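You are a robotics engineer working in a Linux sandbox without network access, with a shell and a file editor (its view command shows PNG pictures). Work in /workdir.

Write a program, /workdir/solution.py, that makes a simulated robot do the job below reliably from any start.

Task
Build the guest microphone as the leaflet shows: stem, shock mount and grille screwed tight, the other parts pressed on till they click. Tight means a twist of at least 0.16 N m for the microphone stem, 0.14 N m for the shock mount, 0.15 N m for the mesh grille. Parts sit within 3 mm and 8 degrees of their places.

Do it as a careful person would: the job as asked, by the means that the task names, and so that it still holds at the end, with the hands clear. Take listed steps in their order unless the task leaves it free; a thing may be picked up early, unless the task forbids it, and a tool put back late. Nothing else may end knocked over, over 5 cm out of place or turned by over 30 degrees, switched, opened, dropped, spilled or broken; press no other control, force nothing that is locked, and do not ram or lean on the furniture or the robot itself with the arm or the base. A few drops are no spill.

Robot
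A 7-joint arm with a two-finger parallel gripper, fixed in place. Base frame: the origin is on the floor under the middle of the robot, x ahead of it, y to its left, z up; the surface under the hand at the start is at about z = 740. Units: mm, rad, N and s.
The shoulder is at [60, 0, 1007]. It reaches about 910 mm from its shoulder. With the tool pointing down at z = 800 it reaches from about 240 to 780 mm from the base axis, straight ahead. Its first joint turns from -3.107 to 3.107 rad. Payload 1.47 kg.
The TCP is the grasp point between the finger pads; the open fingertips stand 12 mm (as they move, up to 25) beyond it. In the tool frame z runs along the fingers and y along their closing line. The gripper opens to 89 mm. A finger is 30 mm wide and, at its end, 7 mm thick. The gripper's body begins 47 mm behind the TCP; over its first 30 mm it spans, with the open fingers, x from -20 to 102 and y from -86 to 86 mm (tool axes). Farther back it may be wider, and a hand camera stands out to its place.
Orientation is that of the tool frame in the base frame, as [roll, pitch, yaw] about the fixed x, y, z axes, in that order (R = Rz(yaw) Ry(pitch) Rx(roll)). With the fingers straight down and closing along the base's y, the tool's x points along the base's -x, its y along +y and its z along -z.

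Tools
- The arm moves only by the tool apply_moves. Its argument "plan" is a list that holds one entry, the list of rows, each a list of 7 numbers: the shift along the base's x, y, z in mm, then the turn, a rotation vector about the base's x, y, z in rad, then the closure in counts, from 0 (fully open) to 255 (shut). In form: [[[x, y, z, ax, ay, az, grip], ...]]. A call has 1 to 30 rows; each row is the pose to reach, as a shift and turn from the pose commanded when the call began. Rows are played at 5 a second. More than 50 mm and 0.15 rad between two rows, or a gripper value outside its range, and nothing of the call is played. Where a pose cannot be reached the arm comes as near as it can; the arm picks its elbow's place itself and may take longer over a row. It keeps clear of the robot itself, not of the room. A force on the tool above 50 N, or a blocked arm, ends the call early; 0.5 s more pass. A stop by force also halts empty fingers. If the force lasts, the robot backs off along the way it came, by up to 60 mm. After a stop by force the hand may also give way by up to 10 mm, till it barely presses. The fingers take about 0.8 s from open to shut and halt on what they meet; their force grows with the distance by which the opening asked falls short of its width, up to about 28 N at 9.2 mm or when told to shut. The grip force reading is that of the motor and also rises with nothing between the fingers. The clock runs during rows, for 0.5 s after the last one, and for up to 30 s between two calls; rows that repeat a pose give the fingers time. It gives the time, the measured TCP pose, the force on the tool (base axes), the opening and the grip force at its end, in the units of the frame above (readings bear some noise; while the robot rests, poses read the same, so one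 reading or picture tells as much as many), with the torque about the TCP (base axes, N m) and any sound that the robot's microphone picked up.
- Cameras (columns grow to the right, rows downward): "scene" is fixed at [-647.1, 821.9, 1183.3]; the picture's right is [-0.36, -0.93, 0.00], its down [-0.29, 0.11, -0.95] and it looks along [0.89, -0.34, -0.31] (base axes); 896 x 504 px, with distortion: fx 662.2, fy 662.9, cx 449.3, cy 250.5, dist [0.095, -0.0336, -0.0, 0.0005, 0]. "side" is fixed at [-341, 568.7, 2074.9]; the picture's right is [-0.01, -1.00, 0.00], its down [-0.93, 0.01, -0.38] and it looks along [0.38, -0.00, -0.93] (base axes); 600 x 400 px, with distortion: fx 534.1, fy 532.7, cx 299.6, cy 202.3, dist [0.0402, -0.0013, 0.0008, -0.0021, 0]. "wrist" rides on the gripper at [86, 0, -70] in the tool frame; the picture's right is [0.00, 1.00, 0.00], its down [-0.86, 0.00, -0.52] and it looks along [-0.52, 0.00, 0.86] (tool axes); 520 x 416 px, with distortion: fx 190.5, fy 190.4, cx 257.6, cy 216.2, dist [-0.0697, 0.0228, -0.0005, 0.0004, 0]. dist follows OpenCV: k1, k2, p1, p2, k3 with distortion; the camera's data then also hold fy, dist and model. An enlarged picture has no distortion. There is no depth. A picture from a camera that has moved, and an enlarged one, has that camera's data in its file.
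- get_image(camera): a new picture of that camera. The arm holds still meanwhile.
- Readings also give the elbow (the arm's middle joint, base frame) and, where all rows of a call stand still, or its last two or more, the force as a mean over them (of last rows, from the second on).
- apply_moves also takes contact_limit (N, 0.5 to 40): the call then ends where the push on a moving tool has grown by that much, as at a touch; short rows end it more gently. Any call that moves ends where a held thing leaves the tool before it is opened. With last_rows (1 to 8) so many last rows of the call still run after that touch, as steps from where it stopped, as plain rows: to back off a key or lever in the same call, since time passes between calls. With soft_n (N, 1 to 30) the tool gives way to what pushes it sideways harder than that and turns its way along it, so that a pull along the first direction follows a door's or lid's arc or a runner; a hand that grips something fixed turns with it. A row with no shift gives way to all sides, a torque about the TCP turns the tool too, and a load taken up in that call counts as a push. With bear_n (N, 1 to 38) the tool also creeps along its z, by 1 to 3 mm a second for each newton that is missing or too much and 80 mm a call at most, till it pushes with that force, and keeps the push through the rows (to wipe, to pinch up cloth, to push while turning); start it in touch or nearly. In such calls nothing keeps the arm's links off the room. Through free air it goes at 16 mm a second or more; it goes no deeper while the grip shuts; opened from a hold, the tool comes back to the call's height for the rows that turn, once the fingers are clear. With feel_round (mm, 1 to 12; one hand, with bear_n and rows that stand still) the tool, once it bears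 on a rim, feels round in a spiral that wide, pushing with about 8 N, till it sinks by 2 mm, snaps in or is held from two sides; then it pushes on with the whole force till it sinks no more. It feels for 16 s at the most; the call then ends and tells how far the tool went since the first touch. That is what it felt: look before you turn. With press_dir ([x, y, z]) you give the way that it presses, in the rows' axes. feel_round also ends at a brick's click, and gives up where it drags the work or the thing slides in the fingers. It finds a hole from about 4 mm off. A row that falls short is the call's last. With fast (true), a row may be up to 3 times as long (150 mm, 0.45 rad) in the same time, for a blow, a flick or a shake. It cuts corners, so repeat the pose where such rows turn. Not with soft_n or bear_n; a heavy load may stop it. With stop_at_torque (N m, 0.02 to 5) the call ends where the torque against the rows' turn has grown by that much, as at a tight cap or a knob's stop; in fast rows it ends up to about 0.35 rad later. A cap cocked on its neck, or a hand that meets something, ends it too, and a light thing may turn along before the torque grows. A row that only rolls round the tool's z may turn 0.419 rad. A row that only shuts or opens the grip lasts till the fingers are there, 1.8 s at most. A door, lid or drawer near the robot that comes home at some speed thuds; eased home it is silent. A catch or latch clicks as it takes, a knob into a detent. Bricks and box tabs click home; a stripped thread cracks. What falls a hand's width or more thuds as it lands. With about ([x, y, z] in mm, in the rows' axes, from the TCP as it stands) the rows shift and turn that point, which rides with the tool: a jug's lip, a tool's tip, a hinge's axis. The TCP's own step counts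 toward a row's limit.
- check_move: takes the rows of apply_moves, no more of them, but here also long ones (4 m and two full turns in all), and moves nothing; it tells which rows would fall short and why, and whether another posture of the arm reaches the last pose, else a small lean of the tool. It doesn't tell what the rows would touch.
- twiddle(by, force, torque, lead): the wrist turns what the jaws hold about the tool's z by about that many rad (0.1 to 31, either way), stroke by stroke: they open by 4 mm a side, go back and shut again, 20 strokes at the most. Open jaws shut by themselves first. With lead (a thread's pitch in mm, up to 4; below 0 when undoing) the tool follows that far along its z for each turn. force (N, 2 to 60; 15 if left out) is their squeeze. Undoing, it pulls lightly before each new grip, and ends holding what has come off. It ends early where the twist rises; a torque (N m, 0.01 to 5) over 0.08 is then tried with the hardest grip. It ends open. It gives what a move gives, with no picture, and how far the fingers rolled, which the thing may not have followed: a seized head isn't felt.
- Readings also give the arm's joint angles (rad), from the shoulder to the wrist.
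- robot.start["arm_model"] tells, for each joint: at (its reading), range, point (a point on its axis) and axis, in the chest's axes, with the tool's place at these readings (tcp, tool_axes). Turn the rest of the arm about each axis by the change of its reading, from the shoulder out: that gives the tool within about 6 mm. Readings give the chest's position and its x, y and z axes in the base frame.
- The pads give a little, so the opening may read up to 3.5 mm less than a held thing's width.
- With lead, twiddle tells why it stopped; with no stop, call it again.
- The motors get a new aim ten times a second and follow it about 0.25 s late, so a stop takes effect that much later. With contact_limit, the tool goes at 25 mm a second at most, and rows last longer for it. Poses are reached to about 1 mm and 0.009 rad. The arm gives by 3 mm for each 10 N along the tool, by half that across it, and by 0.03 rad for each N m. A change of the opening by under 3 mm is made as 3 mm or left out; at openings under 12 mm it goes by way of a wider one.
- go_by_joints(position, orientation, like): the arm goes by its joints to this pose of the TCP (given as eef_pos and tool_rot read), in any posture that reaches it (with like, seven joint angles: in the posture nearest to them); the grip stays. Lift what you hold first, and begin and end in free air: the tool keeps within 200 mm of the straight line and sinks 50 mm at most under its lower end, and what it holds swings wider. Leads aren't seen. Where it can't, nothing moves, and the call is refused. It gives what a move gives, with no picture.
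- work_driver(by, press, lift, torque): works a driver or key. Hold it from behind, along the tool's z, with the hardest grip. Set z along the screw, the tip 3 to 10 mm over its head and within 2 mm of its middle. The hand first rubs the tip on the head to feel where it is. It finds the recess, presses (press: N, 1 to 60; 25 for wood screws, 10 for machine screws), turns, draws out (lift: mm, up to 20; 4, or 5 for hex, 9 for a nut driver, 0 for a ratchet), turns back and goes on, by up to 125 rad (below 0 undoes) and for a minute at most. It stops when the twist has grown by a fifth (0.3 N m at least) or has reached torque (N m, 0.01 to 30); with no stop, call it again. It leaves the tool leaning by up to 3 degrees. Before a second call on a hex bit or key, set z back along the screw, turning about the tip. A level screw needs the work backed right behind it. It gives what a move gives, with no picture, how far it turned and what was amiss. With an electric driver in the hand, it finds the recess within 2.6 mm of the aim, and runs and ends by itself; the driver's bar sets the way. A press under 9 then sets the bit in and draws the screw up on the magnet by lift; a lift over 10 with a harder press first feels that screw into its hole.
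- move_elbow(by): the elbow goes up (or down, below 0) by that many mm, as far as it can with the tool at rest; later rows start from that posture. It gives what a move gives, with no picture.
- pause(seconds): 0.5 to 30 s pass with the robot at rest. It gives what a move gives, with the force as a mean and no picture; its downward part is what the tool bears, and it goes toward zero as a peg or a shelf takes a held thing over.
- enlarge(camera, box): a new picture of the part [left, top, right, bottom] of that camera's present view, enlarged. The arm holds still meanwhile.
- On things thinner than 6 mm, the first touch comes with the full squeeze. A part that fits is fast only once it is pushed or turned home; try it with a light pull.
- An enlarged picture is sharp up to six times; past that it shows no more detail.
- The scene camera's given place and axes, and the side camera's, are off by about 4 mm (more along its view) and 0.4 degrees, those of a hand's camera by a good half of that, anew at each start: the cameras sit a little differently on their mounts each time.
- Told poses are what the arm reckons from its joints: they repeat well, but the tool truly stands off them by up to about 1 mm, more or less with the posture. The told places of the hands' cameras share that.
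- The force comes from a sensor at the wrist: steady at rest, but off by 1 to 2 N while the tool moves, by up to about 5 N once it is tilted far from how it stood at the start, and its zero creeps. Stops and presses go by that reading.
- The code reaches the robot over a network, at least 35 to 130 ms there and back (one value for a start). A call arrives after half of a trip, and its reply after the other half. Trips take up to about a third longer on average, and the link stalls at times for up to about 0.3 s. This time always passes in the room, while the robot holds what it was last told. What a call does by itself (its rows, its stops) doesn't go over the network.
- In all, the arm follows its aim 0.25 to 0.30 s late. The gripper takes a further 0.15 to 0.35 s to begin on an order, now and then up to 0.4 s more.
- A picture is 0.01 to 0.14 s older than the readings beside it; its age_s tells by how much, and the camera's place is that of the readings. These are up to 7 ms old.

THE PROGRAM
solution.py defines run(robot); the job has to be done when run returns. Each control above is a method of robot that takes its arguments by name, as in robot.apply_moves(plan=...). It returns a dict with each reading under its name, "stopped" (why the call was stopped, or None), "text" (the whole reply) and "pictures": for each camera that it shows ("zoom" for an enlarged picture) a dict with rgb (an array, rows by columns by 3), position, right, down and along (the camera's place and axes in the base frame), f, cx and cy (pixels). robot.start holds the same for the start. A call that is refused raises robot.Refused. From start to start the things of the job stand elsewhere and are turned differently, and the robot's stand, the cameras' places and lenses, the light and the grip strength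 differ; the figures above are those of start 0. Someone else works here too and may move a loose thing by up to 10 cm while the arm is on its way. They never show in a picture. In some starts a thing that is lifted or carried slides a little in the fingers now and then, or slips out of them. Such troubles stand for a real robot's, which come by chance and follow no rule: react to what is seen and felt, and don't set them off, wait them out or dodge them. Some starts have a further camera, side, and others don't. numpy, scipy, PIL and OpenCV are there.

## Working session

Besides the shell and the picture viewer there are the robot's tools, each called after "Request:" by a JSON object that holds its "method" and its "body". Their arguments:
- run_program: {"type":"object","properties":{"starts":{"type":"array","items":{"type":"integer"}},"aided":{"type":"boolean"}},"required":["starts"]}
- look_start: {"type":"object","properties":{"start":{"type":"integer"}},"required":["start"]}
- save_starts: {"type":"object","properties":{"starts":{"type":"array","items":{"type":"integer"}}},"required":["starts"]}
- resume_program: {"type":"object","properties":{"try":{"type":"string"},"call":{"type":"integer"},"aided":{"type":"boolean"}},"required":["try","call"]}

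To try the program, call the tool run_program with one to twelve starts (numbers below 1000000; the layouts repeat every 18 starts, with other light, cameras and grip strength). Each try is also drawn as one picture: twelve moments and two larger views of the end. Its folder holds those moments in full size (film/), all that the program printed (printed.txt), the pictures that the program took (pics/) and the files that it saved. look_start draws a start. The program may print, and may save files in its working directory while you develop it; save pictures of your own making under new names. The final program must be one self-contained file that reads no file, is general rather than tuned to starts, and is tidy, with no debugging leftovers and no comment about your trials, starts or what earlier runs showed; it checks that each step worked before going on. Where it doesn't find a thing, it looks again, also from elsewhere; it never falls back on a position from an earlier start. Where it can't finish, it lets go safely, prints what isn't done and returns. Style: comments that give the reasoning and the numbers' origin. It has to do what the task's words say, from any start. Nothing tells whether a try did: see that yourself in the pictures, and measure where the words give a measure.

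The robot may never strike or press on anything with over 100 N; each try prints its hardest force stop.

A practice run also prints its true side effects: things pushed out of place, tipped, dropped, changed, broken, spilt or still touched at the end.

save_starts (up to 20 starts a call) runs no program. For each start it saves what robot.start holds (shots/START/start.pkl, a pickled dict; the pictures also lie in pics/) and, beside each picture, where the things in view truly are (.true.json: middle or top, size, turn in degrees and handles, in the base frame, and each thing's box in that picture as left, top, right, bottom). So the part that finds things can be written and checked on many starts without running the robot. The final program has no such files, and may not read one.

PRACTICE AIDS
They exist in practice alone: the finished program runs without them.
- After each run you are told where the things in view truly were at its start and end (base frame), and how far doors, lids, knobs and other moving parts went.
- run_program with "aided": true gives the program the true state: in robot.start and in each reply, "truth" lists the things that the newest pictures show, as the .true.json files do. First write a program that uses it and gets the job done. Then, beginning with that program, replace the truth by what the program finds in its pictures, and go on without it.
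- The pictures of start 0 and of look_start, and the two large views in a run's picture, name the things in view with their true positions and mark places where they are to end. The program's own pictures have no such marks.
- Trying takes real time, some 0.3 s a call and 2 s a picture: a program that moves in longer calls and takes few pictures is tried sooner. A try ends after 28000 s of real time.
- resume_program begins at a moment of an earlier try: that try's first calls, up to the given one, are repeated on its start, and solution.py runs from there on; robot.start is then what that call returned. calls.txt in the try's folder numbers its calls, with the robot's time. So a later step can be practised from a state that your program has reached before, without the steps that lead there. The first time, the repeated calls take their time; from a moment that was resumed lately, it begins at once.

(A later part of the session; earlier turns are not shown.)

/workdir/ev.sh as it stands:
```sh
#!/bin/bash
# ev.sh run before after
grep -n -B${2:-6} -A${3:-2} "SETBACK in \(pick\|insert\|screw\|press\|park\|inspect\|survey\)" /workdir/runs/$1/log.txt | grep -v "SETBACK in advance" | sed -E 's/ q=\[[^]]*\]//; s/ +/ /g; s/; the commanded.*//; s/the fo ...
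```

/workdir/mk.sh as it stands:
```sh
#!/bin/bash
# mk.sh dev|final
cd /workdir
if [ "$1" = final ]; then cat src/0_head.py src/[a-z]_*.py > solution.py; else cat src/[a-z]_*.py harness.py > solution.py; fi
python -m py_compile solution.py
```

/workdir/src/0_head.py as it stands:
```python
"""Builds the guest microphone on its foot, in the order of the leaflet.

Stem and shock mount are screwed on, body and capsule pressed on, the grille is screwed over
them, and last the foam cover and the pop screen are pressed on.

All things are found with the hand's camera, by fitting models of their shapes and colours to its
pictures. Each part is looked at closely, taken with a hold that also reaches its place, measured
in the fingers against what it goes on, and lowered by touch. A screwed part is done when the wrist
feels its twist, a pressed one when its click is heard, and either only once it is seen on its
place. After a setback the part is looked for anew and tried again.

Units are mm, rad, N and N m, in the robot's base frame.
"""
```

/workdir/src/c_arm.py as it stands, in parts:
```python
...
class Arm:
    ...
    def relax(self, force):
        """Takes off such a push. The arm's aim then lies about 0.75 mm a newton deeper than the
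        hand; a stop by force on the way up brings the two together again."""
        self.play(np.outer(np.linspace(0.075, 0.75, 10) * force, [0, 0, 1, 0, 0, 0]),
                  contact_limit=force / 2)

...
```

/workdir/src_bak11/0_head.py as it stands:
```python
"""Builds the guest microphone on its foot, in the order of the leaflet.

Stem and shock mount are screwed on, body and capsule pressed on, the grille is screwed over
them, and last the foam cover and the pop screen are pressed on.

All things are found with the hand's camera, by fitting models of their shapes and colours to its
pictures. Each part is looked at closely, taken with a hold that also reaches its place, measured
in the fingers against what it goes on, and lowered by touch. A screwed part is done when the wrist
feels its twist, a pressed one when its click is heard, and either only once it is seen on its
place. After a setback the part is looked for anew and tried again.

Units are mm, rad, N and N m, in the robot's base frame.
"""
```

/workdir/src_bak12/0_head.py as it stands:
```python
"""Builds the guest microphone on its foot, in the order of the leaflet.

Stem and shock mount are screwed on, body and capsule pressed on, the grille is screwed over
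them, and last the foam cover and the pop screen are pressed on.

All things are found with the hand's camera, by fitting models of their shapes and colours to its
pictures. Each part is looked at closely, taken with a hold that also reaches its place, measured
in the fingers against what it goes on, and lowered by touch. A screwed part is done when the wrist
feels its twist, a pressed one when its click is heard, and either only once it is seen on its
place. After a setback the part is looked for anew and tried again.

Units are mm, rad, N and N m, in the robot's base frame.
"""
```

```bash
cd /workdir && cat src/d_vision.py
```

```text
# ----------------------------------------------------------------------------------------------
# Seeing
# ----------------------------------------------------------------------------------------------

# Colours as measured on the things: log of red over green, of blue over green and of brightness,
# each less that of the board in the same light; then the spread of each.
PALETTE = np.array([
    [0.01, 0.00, -0.10, 0.045, 0.03, 0.35],  # BOARD
    [0.47, -0.08, 0.20, 0.035, 0.035, 0.30],  # WOOD
    [0.33, 0.10, 0.15, 0.08, 0.06, 0.35],  # STEEL
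    [0.34, 0.14, -0.65, 0.09, 0.05, 0.22],  # BLACK
    [0.33, 0.12, -0.20, 0.06, 0.05, 0.18],  # GREY
    [0.37, 0.09, 0.55, 0.04, 0.05, 0.22],  # WHITE
    [0.06, 0.38, -0.10, 0.07, 0.07, 0.30],  # BLUE
    [0.38, -0.38, -0.10, 0.12, 0.14, 0.40],  # GOLD
    [0.76, -0.38, 0.00, 0.07, 0.12, 0.25],  # ORANGE
    [0.78, -0.25, -0.65, 0.08, 0.12, 0.20],  # CAVITY
], np.float32)


def camera_pose(picture):
    frame = pose(picture["position"])
    frame[:3, :3] = np.transpose([picture[axis] for axis in ("right", "down", "along")])
    return frame


class View:
    """An enlarged (so undistorted) picture, and the camera's pose."""

    def __init__(self, picture, tint=None):
        # Logarithms make contrasts the same in light and shade; the 20 keeps black's grain down.
        self.logs = cv2.GaussianBlur(np.log(picture["rgb"].astype(np.float32) + 20), (0, 0), 0.9)
        self.focal, self.middle = picture["f"], np.array([picture["cx"], picture["cy"]])
        self.frame = camera_pose(picture)
        self.tint = tint  # the board's colour in this camera

    @cached_property
    def tones(self):
        red, green, blue = np.moveaxis(self.logs, 2, 0)
        return np.dstack([red - green, blue - green, (red + green + blue) / 3])

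    @property
    def green(self):
        """The board in a wide picture, whatever the colour cast. Wood fills much of that; the
        board's red lies 0.47 under the wood's, and that of grey things only 0.15."""
        red, blue = self.tones[..., 0], self.tones[..., 1]
        return (red < np.nanpercentile(red, 80) - 0.31) & (blue < np.nanmedian(blue) + 0.2)

    @cached_property
    def likeness(self):
        """For each pixel and colour, how much more it is like that than like the ground."""
        tones = self.tones - self.tint
        fits = np.dstack([np.exp(-0.5 * (((tones - row[:3]) / row[3:]) ** 2).sum(2))
                          for row in PALETTE])
        rivals = fits[..., [BOARD, WOOD]].sum(2, keepdims=True) * (np.arange(len(PALETTE)) > WOOD)
        return fits / (fits + rivals + 0.04)

    def evened(self, thing):
        """A copy in which to tell a thing's poses apart. A mesh shows edges everywhere, and so
        suits any pose; with its bright wires taken out, it is a plain dark band."""
        view = copy(self)
        radius = int(thing.shape.weave / 2 * self.focal / length(thing.centre - self.eye))
        if radius:
            disc = cv2.getStructuringElement(cv2.MORPH_ELLIPSE, (2 * radius + 1,) * 2)
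            dark = cv2.morphologyEx(np.nan_to_num(self.logs, nan=9), cv2.MORPH_OPEN, disc)
            view.logs = cv2.GaussianBlur(np.minimum(dark, self.logs), (5, 5), 0.9)
        return view

    @property
    def eye(self):
        return place_of(self.frame)

    def local(self, points):
        return (points - self.eye) @ self.frame[:3, :3]

    def pixels(self, points):
        local = self.local(points)
        return self.middle + self.focal * local[..., :2] / np.maximum(local[..., 2:], 1)

    def sample(self, image, pixels):
        """An image's values at a 2-D array of pixels; NaN where they fall outside."""
        return cv2.remap(image, pixels.astype(np.float32), None, cv2.INTER_LINEAR,
                         borderMode=cv2.BORDER_CONSTANT, borderValue=[np.nan] * 4)


def hidden(points, eye, things):
    """Which of the points lie behind these things, as seen from the eye."""
    strides = np.r_[1.5, 3, 5, np.arange(8, 40, 4), np.arange(40, 300, 7)]
    rays = points[:, None] + unit(eye - points)[:, None] * strides[:, None]
    covered = np.zeros(len(points), bool)
    for thing in things:
        covered |= thing.shape.distance(thing.pose, rays, 0).min(1) < -0.5
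    return covered


def visible_edges(thing, view, others):
    """Indices of the edge samples that should show in this view."""
    shape = thing.shape
    towards = unit(carry(inv(thing.pose), view.eye[None]) - shape.edges)
    faces = ((shape.before * towards).sum(1) > 0) * 1 + ((shape.after * towards).sum(1) > 0)
    chosen = np.flatnonzero((faces == 1) | (faces == 2) & shape.marked)
    # Edges that run towards the eye crowd together in the picture: thin them out to match.
    crosswise = np.cumsum(length(np.cross(shape.tangents, towards))[chosen])
    chosen = chosen[np.diff(np.floor(crosswise), prepend=0) > 0]
    return chosen[~hidden(carry(thing.pose, shape.edges[chosen]), view.eye, [thing, *others])]


def edge_misses(view, points, tangents, reach):
    """Looks for the picture's edge within reach (mm) across each of these edge samples.

    Gives for those in the picture: the points, how far off the edge lies (mm), how clear it is
    (0 to 1), and the direction in which the point would have to go.
    """
    pixels = view.pixels(points)
    along = unit(view.pixels(points + 0.1 * tangents) - pixels)
    across = along[:, ::-1] * [1, -1]
    local = view.local(points)
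    per_mm = view.focal / local[:, 2]
    offsets = np.linspace(-1, 1, 25) * np.maximum(reach * per_mm, 2.5)[:, None]
    line = pixels[:, None] + across[:, None] * offsets[..., None]
    along = along * np.maximum(0.6 * per_mm, 1)[:, None]  # a mean over 3 mm evens the mesh out
    slope = sum(side * view.sample(view.logs, line + (side * across + aside * along)[:, None])
                for side in (-1, 1) for aside in range(-2, 3)) / 5
    inside = np.isfinite(slope).all(axis=(1, 2))
    strength = np.nan_to_num(length(slope))
    # Steps of 0.15 (in logs, over 2 px) are well above the board's lines and the wood's grain.
    clear = strength[:, 1:-1] ** 2 / (strength[:, 1:-1] ** 2 + 0.15 ** 2)
    peaks = (strength[:, 1:-1] >= strength[:, :-2]) & (strength[:, 1:-1] > strength[:, 2:])
    nearness = np.exp(-0.7 * np.linspace(-1, 1, 25)[1:-1] ** 2)
    rows, best = np.arange(len(points)), np.argmax(clear * peaks * nearness, axis=1)
    a, b, c = (strength[rows, best + k] for k in range(3))
    between = np.clip(0.5 * (c - a) / np.maximum(2 * b - a - c, 1e-6), -0.5, 0.5)
    miss = (offsets[rows, best + 1] + between * (offsets[:, 1] - offsets[:, 0])) / per_mm
    way = np.c_[across, -(across * local[:, :2]).sum(1) / local[:, 2]] @ view.frame[:3, :3].T
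    return points[inside], miss[inside], (clear * peaks)[rows, best][inside], way[inside]


Fit = namedtuple("Fit", "support count correction")


def fit_edges(thing, views, spread, others=(), reaches=(5, 4, 3, 2, 1.3, 1.3), camera_spread=0):
    """Moves the thing's pose till its edges lie on those of the pictures.

    The spread tells how far it may be off (shift in mm, turn in rad; 0 holds it). With a camera
    spread (mm), the camera's place on the hand is fitted too and the views are corrected. Gives
    the share of the edge samples that were found in place (none if too few are in view to tell),
    their count, and the correction of the camera.
    """
    spreads = np.r_[spread, [camera_spread] * 3]
    moved, correction, support = np.zeros(9), np.eye(4), 0.0
    for reach in reaches:
        rows, misses, clears = [], [], []
        for view in views:
            chosen = visible_edges(thing, view, others)
            if not len(chosen):
                continue
            points, miss, clear, way = edge_misses(
                view, carry(thing.pose, thing.shape.edges[chosen]),
                thing.shape.tangents[chosen] @ thing.pose[:3, :3].T, reach)
            turning = np.cross(points - thing.centre, way)
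            rows.append(np.c_[way, turning, -way @ view.frame[:3, :3]] * spreads)
            misses.append(miss)
            clears.append(clear)
        if sum(map(len, misses)) < 12:
            return Fit(0.0, 0, correction)
        rows, misses, clears = map(np.concatenate, (rows, misses, clears))
        step = np.zeros(9)
        for _ in range(4):  # reweighted least squares, so that stray edges count for little
            weights = clears / (1 + ((misses - rows @ step) / (0.3 * reach)) ** 2)
            normal = rows.T @ (rows * weights[:, None]) + np.eye(9)
            step = np.linalg.solve(normal, rows.T @ (weights * misses) - moved)
        support = np.mean(clears * np.exp(-((misses - rows @ step) / 0.8) ** 2))
        moved, step, centre = moved + step, step * spreads, thing.centre
        thing.pose = pose(centre + step[:3], step[3:6]) @ pose(-centre) @ thing.pose
        correction = correction @ pose(step[6:])
        for view in views:
            view.frame = view.frame @ pose(step[6:])
    return Fit(support, len(misses), correction)


def hulls_of(things):
    return [carry(thing.pose, hull) for thing in things for hull in thing.shape.hulls]


def blanked(view, image, hulls):
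    """A copy of an image of the view, with NaN where the solids round these point sets show."""
    mask = np.zeros(image.shape[:2], np.uint8)
    for points in hulls:
        points = points[view.local(points)[:, 2] > 10]
        if len(points) > 2:
            cv2.fillConvexPoly(mask, cv2.convexHull(view.pixels(points).astype(np.int32)), 1)
    image = image.astype(np.float32)
    image[cv2.dilate(mask, np.ones((5, 5), np.uint8)) > 0] = np.nan
    return image


def from_above(views, images, height):
    """The images as maps of a level plane; NaN where one does not show it."""
    return np.array([view.sample(image, view.pixels(MAP + UP * height))
                     for view, image in zip(views, images)])


def known_mean(values, weights=1.0, axis=0, slack=1e-6):
    """A weighted mean that passes over NaN; slack pulls it to zero where little is known."""
    weights = weights * np.isfinite(values)
    return (np.nan_to_num(values) * weights).sum(axis) / (weights.sum(axis) + slack)


def green_patch(views):
    """Pose and size of the rectangle round the largest green patch on the table, or None."""
    maps = from_above(views, [view.green.astype(np.float32) for view in views], BOARD_Z)
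    mask = (np.nan_to_num(maps).max(0) > 0.5).astype(np.uint8)
    mask = cv2.morphologyEx(mask, cv2.MORPH_OPEN, np.ones((3, 3), np.uint8))
    count, labels, stats, _ = cv2.connectedComponentsWithStats(mask)
    if count < 2 or stats[1:, cv2.CC_STAT_AREA].max() * CELL ** 2 < 0.1 * BOARD_SIZE.prod():
        return None
    cells = MAP[labels == 1 + np.argmax(stats[1:, cv2.CC_STAT_AREA])]
    middle, size, degrees = cv2.minAreaRect(cells[:, :2].astype(np.float32))
    frame = pose((*middle, TABLE_Z), UP * np.radians(degrees + 90 * (size[0] < size[1])))
    if frame[:2, 1] @ middle < 0:  # its y shall point away from the robot
        frame = frame @ turned(UP, np.pi)
    return frame, np.sort(size)[::-1]


def colour_scores(shape, poses, view, likeness):
    """How well each pose has the thing's colours inside its outline, and not just outside.

    Gives the scores (1 at best) and the share of the thing that the view shows.
    """
    def look_up(points, colours):
        column, row = np.moveaxis(view.pixels(carry(poses, points)).round().astype(int), -1, 0)
        inside = (row >= 0) & (row < len(likeness)) & (column >= 0) & (column < likeness.shape[1])
        return np.where(inside, likeness[row * inside, column * inside, colours], np.nan)

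    towards = unit(carry(inv(poses), view.eye[None])[:, 0] - shape.centre)
    facing = (towards @ shape.normals.T).clip(0)
    within = look_up(shape.spots, shape.colours)
    first = unit(np.cross(towards, (0.8, 0.6, 0.1)))
    outward = (np.cos(full_circle(20))[:, None] * first[:, None]
               + np.sin(full_circle(20))[:, None] * np.cross(towards, first)[:, None])
    halo = shape.extremes[np.argmax(outward @ shape.extremes.T, axis=2)]
    halo = halo + outward * (2.5 + shape.radius / 25)
    sides = np.roll(halo, -1, axis=1) - halo
    around = np.concatenate([look_up(halo + sides * t, -1) for t in (0.1, 0.3, 0.5, 0.7, 0.9)], 1)
    scores = (known_mean(within, facing, axis=1)
              - known_mean(around, np.tile(length(sides), 5), axis=1))
    return scores, known_mean(np.isfinite(within), facing, axis=1)


class Search:
    """Looks for one thing in a set of views, leaving out where some other things show.

    Patches of its colours give places; there each stance is scored by colour, the best are shaken
    into better poses, and their edges decide.
    """

    def __init__(self, thing, views, room, left_out=()):
        self.thing, self.shape, self.views, self.room = thing, thing.shape, views, room
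        self.images = []
        for view in views:  # with a last layer for any of its colours
            any_colour = view.likeness[..., np.unique(self.shape.colours)].max(2)
            image = np.dstack([view.likeness, any_colour])
            self.images.append(blanked(view, image, hulls_of(left_out)))

    def colour(self, poses):
        scores, shares = np.swapaxes([colour_scores(self.shape, poses, view, image)
                                      for view, image in zip(self.views, self.images)], 0, 1)
        return known_mean(scores, shares ** 2, slack=0.1)

    def places(self, allowed):
        """The likeliest of the map's allowed cells: patches of its colours and about its size."""
        height = BOARD_Z + min(self.shape.centre[2], 18)
        layers = [image[..., -1].copy() for image in self.images]
        plan, size = known_mean(from_above(self.views, layers, height)), self.thing.blob / CELL
        blobs = (cv2.GaussianBlur(plan, (0, 0), 0.6 * size)
                 - cv2.GaussianBlur(plan, (0, 0), 1.5 * size))
        peaks = allowed & (blobs > 0.04) & (blobs == cv2.dilate(blobs, np.ones((7, 7), np.uint8)))
        return MAP[peaks][np.argsort(-blobs[peaks])[:5]]

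    def guesses(self, places, offsets):
        """Rough poses at these places: the best standing, lying and upside-down ones."""
        kinds = np.round(tilt_of(self.thing.stances) / (np.pi / 2))
        found = []
        for place in places:
            poses = pose(place + offsets, UP * heading_of(self.room.board.pose))[:, None]
            poses = self.room.settled(self.shape, poses @ self.thing.stances)
            scores = self.colour(poses.reshape(-1, 4, 4)).reshape(poses.shape[:2])
            order = np.argsort(-scores.max(0))
            for kind in np.unique(kinds):
                found += [(scores[:, k].max(), poses[scores[:, k].argmax(), k])
                          for k in order[kinds[order] == kind][:2]]
        found.sort(key=lambda entry: -entry[0])
        return [self.shaken(guess) for score, guess in found[:7] if score > 0.5 * found[0][0]]

    def shaken(self, guess):
        """Moves a pose to the mean of the best of many near ones, in narrowing rounds."""
        random = np.random.default_rng(0)

        def moved(steps):
            centre = carry(guess, self.shape.centre[None])[0]
            poses = pose(centre + steps[..., :3], steps[..., 3:]) @ pose(-centre) @ guess
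            return self.room.settled(self.shape, poses)

        for width in (1, 0.6, 0.3):
            steps = random.normal(size=(100, 6)) * self.thing.shake * width
            guess = moved(steps[np.argsort(-self.colour(moved(steps)))[:12]].mean(0))
        return guess

    def look_alikes(self, guess):
        """One stretch of a part can pass for another, either way round. Gives for each way the
        best of the poses slid along its axis."""
        slid = guess @ pose(np.outer(np.arange(-28, 29, 4), UP))
        for poses in (slid, slid @ pose(2 * self.shape.centre) @ turned(EY, np.pi)):
            poses = self.room.settled(self.shape, poses)
            yield self.shaken(poses[np.argmax(self.colour(poses))])

    def best(self, guesses):
        """The merit (colour score plus share of edges found) and the pose of the best guess."""
        others, results = self.room.known(but=[self.thing]), [(0.0, None)]
        for guess in guesses:
            trial = Thing(self.thing.name, self.shape, pose=guess)
            support = fit_edges(trial, self.views, self.thing.shake, others).support
            doubt = 0.1 * (tilt_of(trial.pose) > 2.4)  # parts are seldom left on their heads
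            merit = self.colour(trial.pose[None])[0] + support - doubt
            results.append((merit, trial.pose))
        return max(results, key=lambda result: result[0])
```

```bash
cd /workdir && cat src/e_eyes.py
```

```text
# ----------------------------------------------------------------------------------------------
# Looking for things with the hand's camera
# ----------------------------------------------------------------------------------------------

LEAST_MERIT = 0.75  # seen closely, a round part in its true pose scores 0.9 to 1.6
LEAST_FAR_MERIT = 0.5  # from afar, 0.7 or more
LEAST_SUPPORT = 0.3  # edges found: 0.45 to 0.9 of a thing that is there, under 0.2 of one gone
LEVEL_SPREAD = np.array([1, 1, 0, 0, 0, 0.015])  # of a thing that rests flat: x, y and heading


class Eyes:
    def __init__(self, robot, arm, room):
        self.robot, self.arm, self.room = robot, arm, room
        self.lens = robot.start["pictures"]["wrist"]
        self.mounting = inv(arm.tool) @ camera_pose(self.lens)  # as told, in the tool frame
        self.correction = None  # of that, once it has been measured
        self.tint = None
        self.sweeps = 0
        self.in_doubt = True  # whether things need a new survey
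        # The board shows in the first pictures well enough to tell where to look closer.
        patch = green_patch([View(picture) for picture in robot.start["pictures"].values()])
        ahead = np.arctan2(arm.tool[1, 3], arm.tool[0, 3])
        under_hand = turned(UP, ahead - np.pi / 2) @ pose((0, 500, TABLE_Z))
        room.board.pose = patch[0] if patch else under_hand

    def take(self, box):
        """An enlarged picture, with the gripper blanked out."""
        try:
            reply = self.robot.enlarge(camera="wrist", box=[float(side) for side in box])
        except self.robot.Refused as refusal:
            raise Setback(f"a picture was refused ({refusal})") from refusal
        view = View(reply["pictures"]["zoom"], self.tint)
        if self.correction is not None:
            view.frame = view.frame @ self.correction
        pieces = [carry(self.arm.tool, piece) for piece in gripper_pieces(self.arm.opening)]
        view.logs = blanked(view, view.logs, pieces)
        return view

    def zoom(self, point, radius):
        """A picture of a ball round a point."""
        lens, (rows, columns) = self.lens, self.lens["rgb"].shape[:2]
        seen = carry(inv(self.arm.tool @ self.mounting), point[None])[0]
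        depth = max(seen[2], 30)
        ray = np.clip(seen[:2] / depth, -1.3, 1.3)
        bend = 1 + lens["dist"][0] * (ray @ ray) + lens["dist"][1] * (ray @ ray) ** 2
        middle = np.array([lens["cx"], lens["cy"]]) + lens["f"] * ray * bend
        # Off the axis a ball's picture is stretched; past six times there is no more detail.
        half = max(lens["f"] * radius / depth * np.sqrt(1 + ray @ ray), rows / 12)
        half = min(half, rows / 2) * np.array([columns / rows, 1])
        middle = np.clip(middle, half, np.array([columns, rows]) - half)
        return self.take([*(middle - half), *(middle + half)])

    def look_at(self, thing):
        return self.zoom(thing.centre, thing.shape.radius + 12)

    def sweep(self):
        """Wide pictures from four stations; each sweep turns the hand another way."""
        arm, (rows, columns) = self.arm, self.lens["rgb"].shape[:2]
        turn = (0, 0.5, -0.5, 1.2, -1.2)[self.sweeps % 5]
        self.sweeps += 1
        views = []
        # With the camera on the far side and a lean of 0.2 rad, the picture above the fingers
        # spans the board and the table's near edge; with 0.7, the board and the leaflet.
        for along, lean in ((-170, 0.2), (0, 0.2), (0, 0.7), (170, 0.2)):
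            hand = turned(EX, lean) @ turned(UP, turn - np.pi / 2) @ HAND_DOWN
            offsets = grid([0, -40, 40], [0, -50, 50], [0, 60, 200])
            stations = self.room.board.pose @ pose(offsets + (along, -60, SAFE_Z + 20 - TABLE_Z))
            paths = arm.ranked((stations @ hand)[:, None], arm.moving_points(), 20,
                               merits=-length(offsets))
            if arm.go_to_first(paths) is None:
                continue
            for left in (0, 0.41):
                view = self.take([left * columns, 0, (left + 0.59) * columns, 0.59 * rows])
                view.logs = blanked(view, view.logs, hulls_of([arm.held] if arm.held else []))
                views.append(view)
        return views

    def find_board(self):
        """Sweeps till the pictures hold the whole board, and gives them."""
        board, expected = self.room.board, self.room.board.pose
        for aside in (-0.6, 0.6, -1.2, 0.3, -0.3, 0):
            views = self.sweep()
            if self.correction is not None and views:  # it is measured already, and fixed
                return views
            patch = green_patch(views) if views else None
            if patch is None:
                board.pose = turned(UP, aside) @ expected  # look further round the robot
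                continue
            moved = length(place_of(patch[0]) - place_of(board.pose))
            board.pose = patch[0]
            if moved < 100 and np.abs(patch[1] - BOARD_SIZE).max() < 40:
                self.tint = np.median(np.concatenate([view.tones[view.green] for view in views]), 0)
                for view in views:
                    view.tint = self.tint
                return views
        raise Setback("the work board is not in sight")

    def spot(self, thing, views, allowed, last):
        """The thing's pose in wide pictures, or None; the last known pose is tried too."""
        room = self.room
        own = [thing, room.holder] if thing.shape is SCREEN_SHAPE else [thing]
        search = Search(thing, views, room, left_out=room.known(but=own))
        if thing.blob:  # the patch may be that of its thick end alone
            offsets = grid(*[np.linspace(-1, 1, 5)] * 2, [0]) * thing.blob
            guesses = search.guesses(search.places(allowed), offsets)
        else:  # too large to make a patch of its own: try it everywhere
            guesses = search.guesses([np.zeros(3)], MAP[::7, ::7][allowed[::7, ::7]])
        merit, found = search.best(guesses)
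        if last is not None and search.best([last])[0] > max(merit - 0.15, LEAST_FAR_MERIT):
            return last  # which may come from a closer look
        return found if merit > LEAST_FAR_MERIT else None

    def survey(self):
        """Finds anew all that is loose on and round the board."""
        room = self.room
        views = self.find_board()
        self.sort_out(views)
        if self.correction is None:
            self.calibrate(views)
            for thing in room.known(but=[room.foot]):  # the corrected pictures tell better
                thing.pose = None
            fit_edges(room.board, views, 5 * LEVEL_SPREAD, [room.foot])
            self.sort_out(views)
        self.in_doubt = False

    def sort_out(self, views):
        """Tells from wide pictures what is where."""
        room = self.room
        screen, near = room.parts[-1], room.beyond_board(MAP) < 220
        loose = [part for part in room.parts if part not in [*room.built, self.arm.held]]
        last = {thing: thing.pose for thing in [room.foot, *loose]}
        # A part that is partly on can't be made out from afar; it goes where the foot goes.
        riders = [part for part in loose if room.near_home(part)]
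        loose = [part for part in loose if part not in riders]
        assembly = room.assembly()
        if self.correction is not None:  # from afar it may seem turned round; it is known better
            turn = heading_of(inv(room.board.pose) @ room.foot.pose)
            assembly.stances = stances(assembly.shape, turned(UP, turn + np.linspace(-1, 1, 9)))
        for thing in last:
            thing.pose = None
        room.place_foot(None)
        found = self.spot(assembly, views, near, last[room.foot])
        room.place_foot(last[room.foot] if found is None else found)
        for part in riders:
            part.pose = room.foot.pose @ inv(last[room.foot]) @ last[part]
        if room.leaflet.pose is None:
            behind = (np.abs(room.on_board(MAP)[..., :2] - (0, 310)) < (250, 130)).all(2)
            room.leaflet.pose = self.spot(room.leaflet, views, behind, None)
        # Large and plainly coloured parts go first, so that they can't be taken for the others.
        for part in sorted(loose, key=lambda part: (part.round, part.twist > 0, -part.blob)):
            part.pose = self.spot(part, views, near, last[part])
            if part is screen and room.holder.pose is None:
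                room.holder.pose = screen.pose
            elif part is screen and screen.pose is None:
                screen.pose = self.spot(room.fallen_screen, views, near, None)
        for part in loose:  # what did not show is still kept clear of
            part.pose = last[part] if part.pose is None else part.pose
        self.map_clutter(views)
        if found is None:
            raise Setback("the microphone foot is not in sight")
        if room.holder.pose is None:  # the hand must not go down beside a tall thing unseen
            raise Setback("the pop screen is not in sight")

    def map_clutter(self, views):
        """Marks the cells that no picture shows as bare table or board, or as a known thing."""
        room = self.room
        bare = [blanked(view, view.likeness[..., [BOARD, WOOD]].max(2), hulls_of(room.known()))
                for view in views]
        maps = from_above(views, bare, TABLE_Z)
        unknown = np.isfinite(maps).any(0) & (np.nan_to_num(maps).max(0) < 0.25)
        unknown &= room.on_board(MAP)[..., 1] > -BOARD_SIZE[1] / 2  # nearer lies the floor
        # What is under 20 mm wide is a shadow or a fringe.
        unknown = cv2.morphologyEx(np.uint8(unknown), cv2.MORPH_OPEN, np.ones((5, 5), np.uint8))
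        room.clutter = cv2.distanceTransform(1 - unknown, cv2.DIST_L2, 5).clip(0, 250) * CELL

    def calibrate(self, far_views):
        """Measures where the camera sits on the hand, and corrects the far pictures by that: the
        foot must be in one place in near pictures with the hand rolled all round. An error in
        the camera's aim cannot be told from one in its place, and is taken up with it."""
        arm, room, foot = self.arm, self.room, self.room.foot
        near_views = []
        outward = np.arctan2(foot.centre[1], foot.centre[0])
        for roll in (0.8, 2.3, -0.8, -2.3):
            stations = (pose(foot.centre + np.outer((145, 200, 260), UP))
                        @ turned(UP, outward + np.pi + roll) @ HAND_DOWN)
            paths = arm.ranked(stations[:, None], arm.moving_points(), 25, merits=(40, 20, 0))
            if arm.go_to_first(paths) is not None:
                near_views.append(self.look_at(foot))
        results, others = [], room.known(but=[foot])
        for flip in (0, np.pi):  # from afar, the foot's two ends look alike
            trial = Thing(foot.name, foot.shape, pose=foot.pose @ turned(UP, flip))
            views = list(map(copy, near_views))
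            fit = fit_edges(trial, views, 5 * LEVEL_SPREAD, others, (8, 6, 4, 3, 2, 2, 1.3, 1.3),
                            camera_spread=2.5)  # as the data sheet gives it
            supports = [fit_edges(copy(trial), [view], LEVEL_SPREAD, others, (1.3,)).support
                        for view in views]
            results.append((supports, trial.pose, fit.correction))
        supports, found, correction = max(results, key=lambda result: sum(result[0]))
        if len(supports) < 2 or min(supports) < LEAST_SUPPORT:
            raise Setback("the foot is not where it seemed to be")
        foot.pose, self.correction = found, correction
        for view in far_views:
            view.frame = view.frame @ correction

    def close_views(self, thing):
        """Pictures of a thing from three sides, from as near as the arm can safely come."""
        arm, centre, radius = self.arm, thing.centre, thing.shape.radius
        across = np.cross(unit(centre * (1, 1, 0)), UP)
        hands = (turned(across, np.array([0, 0.45]))[:, None] @ turned(UP, full_circle(12))
                 @ HAND_DOWN).reshape(-1, 4, 4)
        # Where in the picture the thing shall be (above the fingers), and how far off.
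        aims = unit(grid([-0.45, 0, 0.45], [-0.6, -0.3, 0], [1]))
        aims = np.concatenate([aims * (distance + 1.2 * radius) for distance in (160, 260)])
        places = centre - carry(hands @ self.mounting, aims)
        tools = shifted(hands[:, None], places).reshape(-1, 4, 4)
        sights = place_of(tools @ self.mounting) - centre
        lines = centre + sights[:, None] * np.linspace(0.15, 1, 18)[:, None]
        openness = self.room.distance(lines, ignore=[thing, arm.held]).min(1).clip(0, 25)
        # From about 30 degrees off the vertical both a part's top and its side show.
        merits = openness - length(sights) / 25 - 30 * np.abs(np.arccos(unit(sights)[:, 2]) - 0.52)
        views = []
        for _ in range(3):
            apart = np.min([length(unit(sights) - unit(view.eye - centre)) for view in views]
                           + [np.full(len(tools), 0.7)], axis=0)
            paths = arm.ranked(tools[:, None], arm.moving_points(), 25, merits=merits + 50 * apart)
            if arm.go_to_first(paths) is not None:
                views.append(self.zoom(centre, radius + 20))
        return views

    def find_on_seat(self, part, views):
        """The part's pose if it is on its place, partly on or askew; else None. Among things of
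        like colours, only its edges tell."""
        home = self.room.home(part)
        askew = pose(UP * part.entry, np.cross(UP, turned(UP, full_circle(6))[:, :3, 0]) * 0.35)
        partly = pose(np.outer(np.arange(0, part.entry + 3, 4), UP))
        trials = [Thing(part.name, part.shape, pose=home @ guess) for guess in [*partly, *askew]]
        others = self.room.known(but=[part])
        supports = [fit_edges(trial, views, part.shake, others).support for trial in trials]
        return trials[np.argmax(supports)].pose if max(supports) > 1.4 * LEAST_SUPPORT else None

    def inspect(self, part):
        """Takes a close look where the part is believed to be; tells whether it is there."""
        room = self.room
        views = self.close_views(part)
        if not views:
            raise Setback("the hand can't get near enough to see it")
        found = self.find_on_seat(part, views) if room.near_home(part) else None
        if found is None:
            search = Search(part, views, room)
            near = grid(*[np.linspace(-20, 20, 5)] * 2, [0])
            merit, found = search.best([part.pose, *search.guesses([part.centre], near)])
            if found is not None:
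                merit, found = search.best([found, *search.look_alikes(found)])
            # The standing pop screen is thin and scores less, but nothing else resembles it.
            unmistakable = not part.round and found is not None and tilt_of(found) < 0.5
            if merit < (LEAST_FAR_MERIT if unmistakable else LEAST_MERIT):
                return False
        # The pop screen's faces look alike. Standing, it is to face on the foot as it does now;
        # lying, its upper face is to end away from the microphone, where the hand has room.
        backward = not part.round and found[:3, 0] @ (room.foot.pose[:3, 0] - UP) < 0
        part.pose = found @ turned(UP, np.pi * backward)
        if not part.round and length(place_of(found) - place_of(room.holder.pose)) < 10:
            room.holder.pose = part.pose
        return True

    def locate(self, part):
        room = self.room
        if part.pose is not None and not room.near_home(part):  # it may have slipped in mid-air
            part.pose = room.settled(part.shape, part.pose)
        for attempt in range(5):
            if attempt == 2:  # it may have dropped onto its own place
                part.pose = shifted(room.home(part), UP * part.rest)
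            elif attempt or part.pose is None:
                self.survey()
            if part.pose is not None:
                believed = part.centre
                # Far from where it was believed, it may have been half out of the pictures.
                if self.inspect(part) and (length(part.centre - believed) < 15
                                           or self.inspect(part)):
                    return
            part.pose = None
        raise Setback("it is nowhere in sight")

    def check(self, thing, view, spread, if_hidden=False):
        """Corrects a thing's pose from one picture; tells whether the thing is there."""
        trial = copy(thing)
        others = [other for other in self.room.known() if other.name != thing.name]
        fit = fit_edges(trial, [view], spread, others)
        if fit.support > LEAST_SUPPORT:
            thing.pose = trial.pose
        return fit.support > LEAST_SUPPORT if fit.count else if_hidden

    def check_hold(self, views):
        """Corrects the held part's pose in the fingers; tells whether it was made out.

        The pads fix it across them, so it can only slide and swing between them.
        """
        arm, part = self.arm, self.arm.held
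        views = [view.evened(part) for view in views]
        sight = (part.centre - views[0].eye) @ arm.tool[:3, :3]
        axes = turned(EY, np.arctan2(sight[0], sight[2]))  # the tool's, with z along that line
        for view in views:
            view.frame = inv(arm.tool @ axes) @ view.frame
        flattening = arm.opening / arm.held_width if part.squeeze else 1
        squashed = inv(arm.hold) @ np.diag([1, flattening, 1, 1]) @ arm.hold
        middle, down = pose(part.shape.centre), -UP @ (arm.tool @ axes)[:3, :3]
        before = inv(axes) @ arm.hold @ middle

        def fitted(x, z, swing, swing_spread):
            spread = (2.5, 0.4, 2.5, 0.004, swing_spread, 0.004)
            start = pose((x, 0, z), EY * swing) @ inv(axes) @ arm.hold
            trial = Thing(part.name, part.shape, pose=start @ squashed)
            fit, found = fit_edges(trial, views, spread), trial.pose @ inv(squashed)
            # One camera tells distance only to 4 mm, and hardly at all for the pop screen, which
            # it sees on edge. But a part either stays put, or its weight draws it straight down.
            step = step_between(before, found @ middle)
            drop = step[0] / down[0] if abs(step[0]) > 1.5 else 0
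            error = step[2] - (drop * down[2] if 0 < drop < 18 else 0)
            if abs(error) < (4 if part.round else 12) and length(step[3:]) < 0.04:
                line = place_of(found @ middle) - views[0].eye
                found = shifted(found, -line * error / line[2])
            return fit, found

        def merit(fit, found):
            """Counts edges, lest a pose gain by hiding some. Long slides are the rarer ones, and
            swings rarer still."""
            step = step_between(before, found @ middle)
            gain = (fit.support - LEAST_SUPPORT) * fit.count / max(kept.count, 50)
            return gain - 0.002 * length(step[:3]) - 5 * min(length(step[3:]), 0.15) ** 2

        kept, found = fitted(0, 0, 0, 0.008)
        fit = kept
        strides = grid([-7, 0, 7], [-7, 0, 7], [0])
        if kept.support < 1.5 * LEAST_SUPPORT:  # try all that the pads could still hold
            swings = np.outer((4 / part.shape.radius, 0.35, 0.6), (-1, 1)).ravel()
            strides = grid(*[np.arange(-21, 22, 7)] * 2, swings)
        results = [fitted(drop * down[0], drop * down[2], 0, 0.008) for drop in (4, 8, 12, 16)]
        results += [fitted(*stride, 0.05) for stride in strides]
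        slid = max(results, key=lambda result: merit(*result))
        if merit(*slid) > merit(kept, found) + 0.08:
            fit, found = slid
        if fit.support > LEAST_SUPPORT:
            arm.take_hold(part, axes @ found)
        return fit.support > LEAST_SUPPORT
```

```bash
cd /workdir && for r in 069_start146 069_start147 069_start148; do echo "== $r"; W=170 ./ev.sh $r 7 2; done 2>&1 | head -90
```

```text
== 069_start146
74- #63 t=135.6 n=1 [-0.31 -0.27 -9.69 0 0.01 -0.01 255 ] {'cl': 6} -> [275.6, 539.4, 805.4] w=29.6 F=[0.7, 0.7, -1.2] Mz=0.1 
75- #64 t=136.9 n=3 [0.19 -0.37 0.11 0 0 0 255 ] -> [275.5, 539.4, 805.0] w=29.6 F=[0.7, 0.8, -1.6] Mz=0.12 
76- #65 t=138.3 n=12 [0.29 -0.37 -17.49 0 0 0 255 ] {'cl': 3.5} -> [276.3, 538.4, 803.6] w=29.6 F=[0.7, -0.2, 0.8] Mz=0.11 stopped in row 4: TOUCH
77- #66 t=140.4 n=7 [0 0 0 0 0 0 255.] {'bear_n': 4, 'soft_n': 1} -> [276.2, 538.6, 803.7] w=29.6 F=[0.4, 0.3, 2.9] Mz=0.11 
78- #67 t=143.1 n=10 [0 0 3 0 0 0 255.] {'cl': 2.0} -> [276.2, 538.6, 805.6] w=29.6 F=[0.5, 0.6, -1.4] Mz=0.08 
79- #68 t=160.4 n=7 [0 0 0 0 0 0 255.] {'bear_n': 8, 'feel_round': 4} -> [275.7, 538.8, 801.8] w=29.6 F=[-1.8, -0.7, 7.4] Mz=0.14 
80- #69 t=163.1 n=10 [0 0 6 0 0 0 255.] {'cl': 4.0} -> [278.2, 537.5, 802.9] w=29.6 F=[1.3, 0.3, -0.8] Mz=0.09 
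81:SETBACK in insert: it did not go on
83-back_off cpu=62
--
162-approach shock mount cpu=67
163- #148 t=288.7 n=1 [0 0 0 0 0 0 42.98] -> [154.6, 664.3, 871.7] w=73.9 F=[-0.2, 0.1, -0.2] Mz=0.01 
164- TRUTH shock mount [138.0, 675.0, 768.0] -> [95.0, 647.0, 768.0] tilt 1 at #150
165- #150 t=290.4 n=4 [-16.91 11.35 -21.61 0 0.01 0.22 42.98] -> [137.9, 676.1, 850.8] w=73.9 F=[-0.2, 0.0, -0.5] Mz=0.01 
166- approach slant=0 lean=0 hold=[0 0 33.23]
167- TRUTH shock mount [95.0, 647.0, 768.0] -> [78.0, 636.0, 768.0] tilt 0 at #151
168- check False 0.03 pic 151 shock mount c=[137.4 675.2 768.9] tilt=0.4 err=[59.4 39.2 0.9] true tilt=0
169:SETBACK in pick: it is no longer where it was
171-back_off cpu=68
--
294- check True 0.64 pic 268 body c=[167.5 447.6 767.7] tilt=90.5 err=[-0.5 -0.4 0.7] true tilt=90
295- #269 t=482.9 n=3 [-2.44 1.99 -8.76 0 0 0 88.82] -> [201.5, 423.2, 832.6] w=57.6 F=[0.2, -0.6, 0.2] Mz=-0.03 
296- #270 t=485.8 n=3 [-19.26 13.9 -49 0 0 0 88.82] {'cl': 3.5} -> [182.5, 436.9, 783.3] w=57.6 F=[-0.1, -0.4, 0.2] Mz=-0.03 
297- #271 t=487.0 n=3 [-2.36 1.7 -5.12 0 -0.01 -0.01 88.82] {'cl': 3.5} -> [179.8, 438.8, 778.3] w=57.6 F=[0.0, -0.5, 0.0] Mz=-0.04 
298- #272 t=489.1 n=1 [0 0 0 0 0 0 255.] -> [180.0, 438.6, 778.3] w=41.6 F=[0.1, -0.4, 0.2] Mz=-0.04 
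299- #273 t=490.6 n=4 [0 0 6 0 0 0 255.] {'cl': 6} -> [179.7, 438.9, 783.2] w=41.6 F=[-0.1, -0.7, -2.4] Mz=-0.05 
300- #274 t=492.5 n=2 [0.3 -0.3 35.1 0 0 0 255 ] {'cl': 8} -> [180.0, 437.9, 817.3] w=0.0 F=[0.0, -0.7, 0.0] Mz=-0.03 stopped in row 2: the held thing left the tool
301:SETBACK in pick: it slipped out of the fingers
303-back_off cpu=103
== 069_start147
56- check True 0.51 pic 45 stem c=[397.6 269.9 758.7] tilt=96.1 err=[1.6 -0.1 -0.3] true tilt=96
57- #46 t=107.9 n=3 [3.65 -4.05 -7.73 0 -0.01 0.01 123.2 ] -> [378.2, 287.1, 828.8] w=46.1 F=[0.0, 0.0, 0.0] Mz=0.0 
58- #47 t=110.6 n=3 [20.59 -18.32 -46.57 0 0 0 123.2 ] {'cl': 3.5} -> [398.8, 269.0, 781.9] w=46.1 F=[0.1, -0.2, 0.0] Mz=0.0 
59- #48 t=111.8 n=3 [2.28 -2.3 -4.81 0 0 0 123.2 ] {'cl': 3.5} -> [400.9, 266.6, 777.8] w=46.1 F=[-0.2, -0.3, -0.1] Mz=0.03 
60- #49 t=113.8 n=1 [0 0 0 0 0 0 255.] -> [401.0, 266.8, 777.8] w=29.6 F=[-1.0, -1.1, 0.2] Mz=0.02 
61- #50 t=115.2 n=4 [0 0 6 0 0 0 255.] {'cl': 6} -> [401.2, 266.8, 783.2] w=29.6 F=[-0.3, -0.3, -1.8] Mz=0.03 
62- #51 t=116.4 n=2 [-0.2 0 34.6 0 0 0 255 ] {'cl': 8} -> [401.0, 267.3, 803.7] w=0.0 F=[-0.2, -0.5, 0.2] Mz=0.04 stopped in row 2: the held thing left the tool
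63:SETBACK in pick: it slipped out of the fingers
65-back_off cpu=58
== 069_start148
172- #162 t=305.8 n=3 [0 0.18 -54.31 0 0 0 42.98] {'cl': 3.5} -> [318.2, 506.1, 785.4] w=74.0 F=[0.1, -0.3, 0.7] Mz=0.0 
173- #163 t=307.1 n=3 [0.5 -0.49 -5.81 0 0 0 42.98] {'cl': 3.5} -> [318.8, 505.3, 779.5] w=74.0 F=[0.1, -0.1, 0.8] Mz=0.01 
174- #164 t=308.9 n=1 [0 0 0 0 0 0 255.] -> [318.7, 505.3, 779.6] w=57.6 F=[-0.2, 0.2, 0.5] Mz=0.01 
175- #165 t=310.4 n=4 [0 0 6 0 0 0 255.] {'cl': 6} -> [319.2, 504.7, 785.4] w=57.6 F=[0.1, -0.1, 0.4] Mz=0.0 
176- #166 t=312.4 n=2 [-0.5 0.6 34.2 0 0 0 255 ] {'cl': 8} -> [318.3, 505.6, 819.7] w=57.6 F=[-0.1, -0.1, -0.2] Mz=0.0 
177-insert shock mount cpu=66
178- #168 t=314.6 n=17 [144.11 -262.8 92.54 0 0 -0.6 255 ] -> [318.6, 505.5, 929.8] w=4.4 F=[0.1, 0.1, 0.3] Mz=0.0 stopped in row 4: the held thing left the tool
179:SETBACK in insert: it slipped out of the fingers
181-back_off cpu=66
```

```bash
cd /workdir && sed -n 58,112p runs/069_start146/log.txt | sed -E 's/ q=\[[^]]*\]//; s/ +/ /g; s/; the commanded.*//; s/the force on the tool changed by as much as was asked/TOUCH/; s/\[ /[/g; s/\. / /g; s/-0 /0 /g; s/microphone //g; s/contact_limit/cl/' | cut -c1-200
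```

```text
 check True 0.51 pic 47 stem c=[90.1 580.5 759.8] tilt=95.2 err=[0.1 -0.5 0.8] true tilt=96
 #48 t=113.6 n=3 [4.07 2.02 -8.64 0 0 0 123.2 ] -> [67.6, 570.2, 829.5] w=45.6 F=[-0.1, -0.6, 0.0] Mz=0.0 
 #49 t=116.4 n=3 [24.33 11.1 -46.2 0 0 0 123.2 ] {'cl': 3.5} -> [91.8, 581.3, 783.7] w=45.6 F=[-0.1, -0.6, -0.3] Mz=0.0 
 #50 t=117.7 n=3 [2.89 1.22 -5.58 0 0 0 123.2 ] {'cl': 3.5} -> [94.5, 583.4, 778.1] w=45.6 F=[0.0, -0.4, -0.1] Mz=-0.01 
 #51 t=119.2 n=1 [0 0 0 0 0 0 255.] -> [94.4, 583.0, 777.7] w=30.1 F=[-0.2, -0.4, -0.3] Mz=-0.03 
 #52 t=120.7 n=4 [0 0 6 0 0 0 255.] {'cl': 6} -> [94.6, 582.6, 783.2] w=30.1 F=[-0.2, -0.6, -1.9] Mz=-0.01 
 #53 t=122.7 n=2 [-0.2 0.4 34.5 0 0 0 255 ] {'cl': 8} -> [94.7, 583.6, 818.3] w=30.1 F=[-0.2, -0.5, -2.0] Mz=-0.02 
insert stem cpu=60
 #55 t=124.2 n=1 [0] {'by': 80} -> [94.6, 583.6, 818.1] w=30.1 F=[-0.1, -0.4, -2.0] Mz=-0.02 
 #56 t=130.5 n=28 [181.31 -33.09 30.33 -0.19 1.67 -0.46 255 ] -> [275.1, 549.9, 848.6] w=29.6 F=[0.6, 0.6, -1.2] Mz=0.09 
 hold True H0=0.58 H1=0.63 pic 57 moved [0.9 0.01 0.61 -0.04 -0.38 -0.08] stem c=[256.9 553.5 855.7] tilt=0.4 err=[-0.1 -0.5 0.7] true tilt=3 tool err [0.7 -0.5 -0.3]
 check True 0.72 pic 59 foot c=[237.4 562.5 763 ] tilt=0.0 err=[0.4 0.5 0 ] true tilt=0 yaw=-44.7/-45.0
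 check True 0.70 pic 57 foot c=[237.5 562.6 763 ] tilt=0.0 err=[0.5 0.6 0 ] true tilt=0 yaw=-44.7/-45.0
 #60 t=133.7 n=2 [0.52 -10.45 -33.85 0 0.01 0 255 ] {'cl': 6} -> [276.1, 539.3, 815.2] w=29.6 F=[0.5, 0.7, -1.5] Mz=0.1 
 hold True H0=0.63 H1=0.64 pic 61 moved [0.17 0.4 0.03 -0.02 -0.31 -0.03] stem c=[257.6 543.1 822.5] tilt=0.7 err=[0.6 0.1 1.5] true tilt=3 tool err [1.1 0.3 -1.1]
 check False 0.00 pic 61 foot c=[237.5 562.6 763 ] tilt=0.0 err=[0.5 0.6 0 ] true tilt=0 yaw=-44.7/-45.0
 #63 t=135.6 n=1 [-0.31 -0.27 -9.69 0 0.01 -0.01 255 ] {'cl': 6} -> [275.6, 539.4, 805.4] w=29.6 F=[0.7, 0.7, -1.2] Mz=0.1 
 #64 t=136.9 n=3 [0.19 -0.37 0.11 0 0 0 255 ] -> [275.5, 539.4, 805.0] w=29.6 F=[0.7, 0.8, -1.6] Mz=0.12 
 #65 t=138.3 n=12 [0.29 -0.37 -17.49 0 0 0 255 ] {'cl': 3.5} -> [276.3, 538.4, 803.6] w=29.6 F=[0.7, -0.2, 0.8] Mz=0.11 stopped in row 4: TOUCH
 #66 t=140.4 n=7 [0 0 0 0 0 0 255.] {'bear_n': 4, 'soft_n': 1} -> [276.2, 538.6, 803.7] w=29.6 F=[0.4, 0.3, 2.9] Mz=0.11 
 #67 t=143.1 n=10 [0 0 3 0 0 0 255.] {'cl': 2.0} -> [276.2, 538.6, 805.6] w=29.6 F=[0.5, 0.6, -1.4] Mz=0.08 
 #68 t=160.4 n=7 [0 0 0 0 0 0 255.] {'bear_n': 8, 'feel_round': 4} -> [275.7, 538.8, 801.8] w=29.6 F=[-1.8, -0.7, 7.4] Mz=0.14 
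 #69 t=163.1 n=10 [0 0 6 0 0 0 255.] {'cl': 4.0} -> [278.2, 537.5, 802.9] w=29.6 F=[1.3, 0.3, -0.8] Mz=0.09 
SETBACK in insert: it did not go on
SETBACK in advance: it did not go on
back_off cpu=62
 #70 t=164.7 n=5 [0.02 0 6 0 0 0 255 ] {'cl': 6} -> [276.9, 537.6, 809.1] w=29.6 F=[0.7, 0.5, -1.6] Mz=0.08 
 #71 t=166.8 n=2 [1.46 -0.11 33.8 0 0 0 255 ] {'cl': 8} -> [278.2, 537.8, 842.8] w=29.6 F=[0.5, 0.5, -1.6] Mz=0.07 
advance stem cpu=62
insert stem cpu=62
 #73 t=168.4 n=3 [-0.13 13.01 4.68 0 0 -0.03 255 ] -> [278.7, 550.4, 847.6] w=29.6 F=[0.6, 0.5, -1.7] Mz=0.08 
 hold True H0=0.68 H1=0.70 pic 74 moved [-0.83 0.08 -0.65 -0.02 0.05 -0.04] stem c=[261.3 554.2 854.6] tilt=0.2 err=[0.3 0.2 0.6] true tilt=0 tool err [0.5 0.2 -0.5]
 check True 0.80 pic 76 foot c=[237.2 563 763 ] tilt=0.0 err=[0.2 1 0 ] true tilt=0 yaw=-44.5/-45.0
 check True 0.79 pic 74 foot c=[237.4 563 763 ] tilt=0.0 err=[0.4 1 0 ] true tilt=0 yaw=-44.5/-45.0
 #77 t=171.7 n=2 [-3.85 -10.73 -32.59 0 0 0 255 ] {'cl': 6} -> [274.5, 539.4, 815.2] w=29.6 F=[0.6, 0.6, -1.5] Mz=0.09 
 hold True H0=0.68 H1=0.68 pic 78 moved [-0.94 0.29 -0.82 -0.04 -0.11 -0.08] stem c=[258.1 543.2 821.6] tilt=0.4 err=[1.1 0.2 1.6] true tilt=1 tool err [1 0.4 -1.7]
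 check False 0.00 pic 78 foot c=[237.4 563 763 ] tilt=0.0 err=[0.4 1 0 ] true tilt=0 yaw=-44.5/-45.0
 #80 t=173.8 n=1 [-0.75 0.22 -8.7 0 0.01 0 255 ] {'cl': 6} -> [273.7, 539.4, 805.8] w=29.6 F=[0.4, 0.3, -1.6] Mz=0.06 
 #81 t=175.1 n=3 [0.05 0.22 0.7 0 0 -0.01 255 ] -> [273.7, 539.7, 806.8] w=29.6 F=[0.6, 0.5, -1.5] Mz=0.09 
 #82 t=176.6 n=13 [0.05 -0.08 -18.3 0 0 0.01 255 ] {'cl': 3.5} -> [273.7, 540.0, 804.7] w=29.6 F=[0.6, 0.4, 0.1] Mz=0.12 stopped in row 4: TOUCH
 #83 t=178.7 n=7 [0 0 0 0 0 0 255.] {'bear_n': 4, 'soft_n': 1} -> [273.8, 539.8, 804.4] w=29.6 F=[0.7, -0.7, 2.7] Mz=0.07 
 #84 t=180.9 n=10 [0 0 3 0 0 0 255.] {'cl': 2.0} -> [273.6, 540.0, 804.7] w=29.6 F=[0.8, 0.4, -0.2] Mz=0.11 stopped in row 8: TOUCH
 #85 t=185.1 n=7 [0 0 0 0 0 0 255.] {'bear_n': 8, 'feel_round': 4} -> [274.4, 538.6, 797.7] w=29.6 F=[0.8, 0.4, 0.5] Mz=0.11 stopped in row 7: it sank and bears again, or is held from two sides
 #86 t=186.7 n=10 [0 0 6 0 0 0 255.] {'cl': 4.0} -> [274.3, 538.7, 797.7] w=29.6 F=[0.7, 0.5, -1.1] Mz=0.07 stopped in row 5: TOUCH
 #87 t=187.5 n=1 [0 0 0 0 0 0 255.] {'cl': 3.5} -> [274.3, 538.7, 797.7] w=29.6 F=[0.6, 0.6, -0.3] Mz=0.06 
 inserted over_seat=5.4
screw stem cpu=64
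 #88 t=189.0 n=1 [0 0 0 0 0 0 140.39] -> [274.3, 538.7, 797.7] w=40.3 F=[0.7, 0.5, 0.4] Mz=0.09 
 #89 t=190.5 n=4 [62.97 -11.66 28.27 0 0 0 140.39] -> [337.3, 527.3, 825.9] w=40.0 F=[0.7, 0.7, 0.1] Mz=0.1 
 #90 t=191.4 n=1 [0 0 0 0 0 0 134.66] -> [337.3, 527.3, 825.8] w=40.0 F=[0.6, 0.7, 0.1] Mz=0.11 
 #92 t=196.7 n=21 [-79.61 15.11 42.23 0.13 -1.16 0.52 134.66] -> [257.7, 542.4, 868.4] w=40.3 F=[0.1, -0.1, -0.3] Mz=0.0 
 check True 0.61 pic 93 stem c=[256.8 542.7 802.6] tilt=0.6 err=[-0.2 -0.3 -0.4] true tilt=0
 #94 t=200.4 n=4 [-1.24 0.13 -70.37 0 0 0 134.66] {'cl': 3.5} -> [257.0, 542.3, 798.0] w=40.0 F=[-0.1, -0.1, -0.4] Mz=0.0 
 #95 t=201.2 n=1 [0 0 0 0 0 0 140.39] -> [257.0, 542.3, 798.2] w=40.0 F=[-0.1, -0.2, -0.4] Mz=0.0 
 #96 t=202.3 n=2 [0 0 0 0 0 0.51 140.39] -> [256.8, 542.3, 797.9] w=40.3 F=[-0.1, -0.2, -0.3] Mz=0.0 
```

```bash
cd /workdir && ./mk.sh final && wc -l solution.py && grep -n -i "truth\|open(\|pickle\|imwrite\|start [0-9]\|trial runs\|debug" solution.py; python -m pyflakes solution.py 2>&1 | head; md5sum solution.py
```

```text
1910 solution.py
python3.13: No module named pyflakes
fcea64c77ef14afea7a4bebcae05a5c3  solution.py
```

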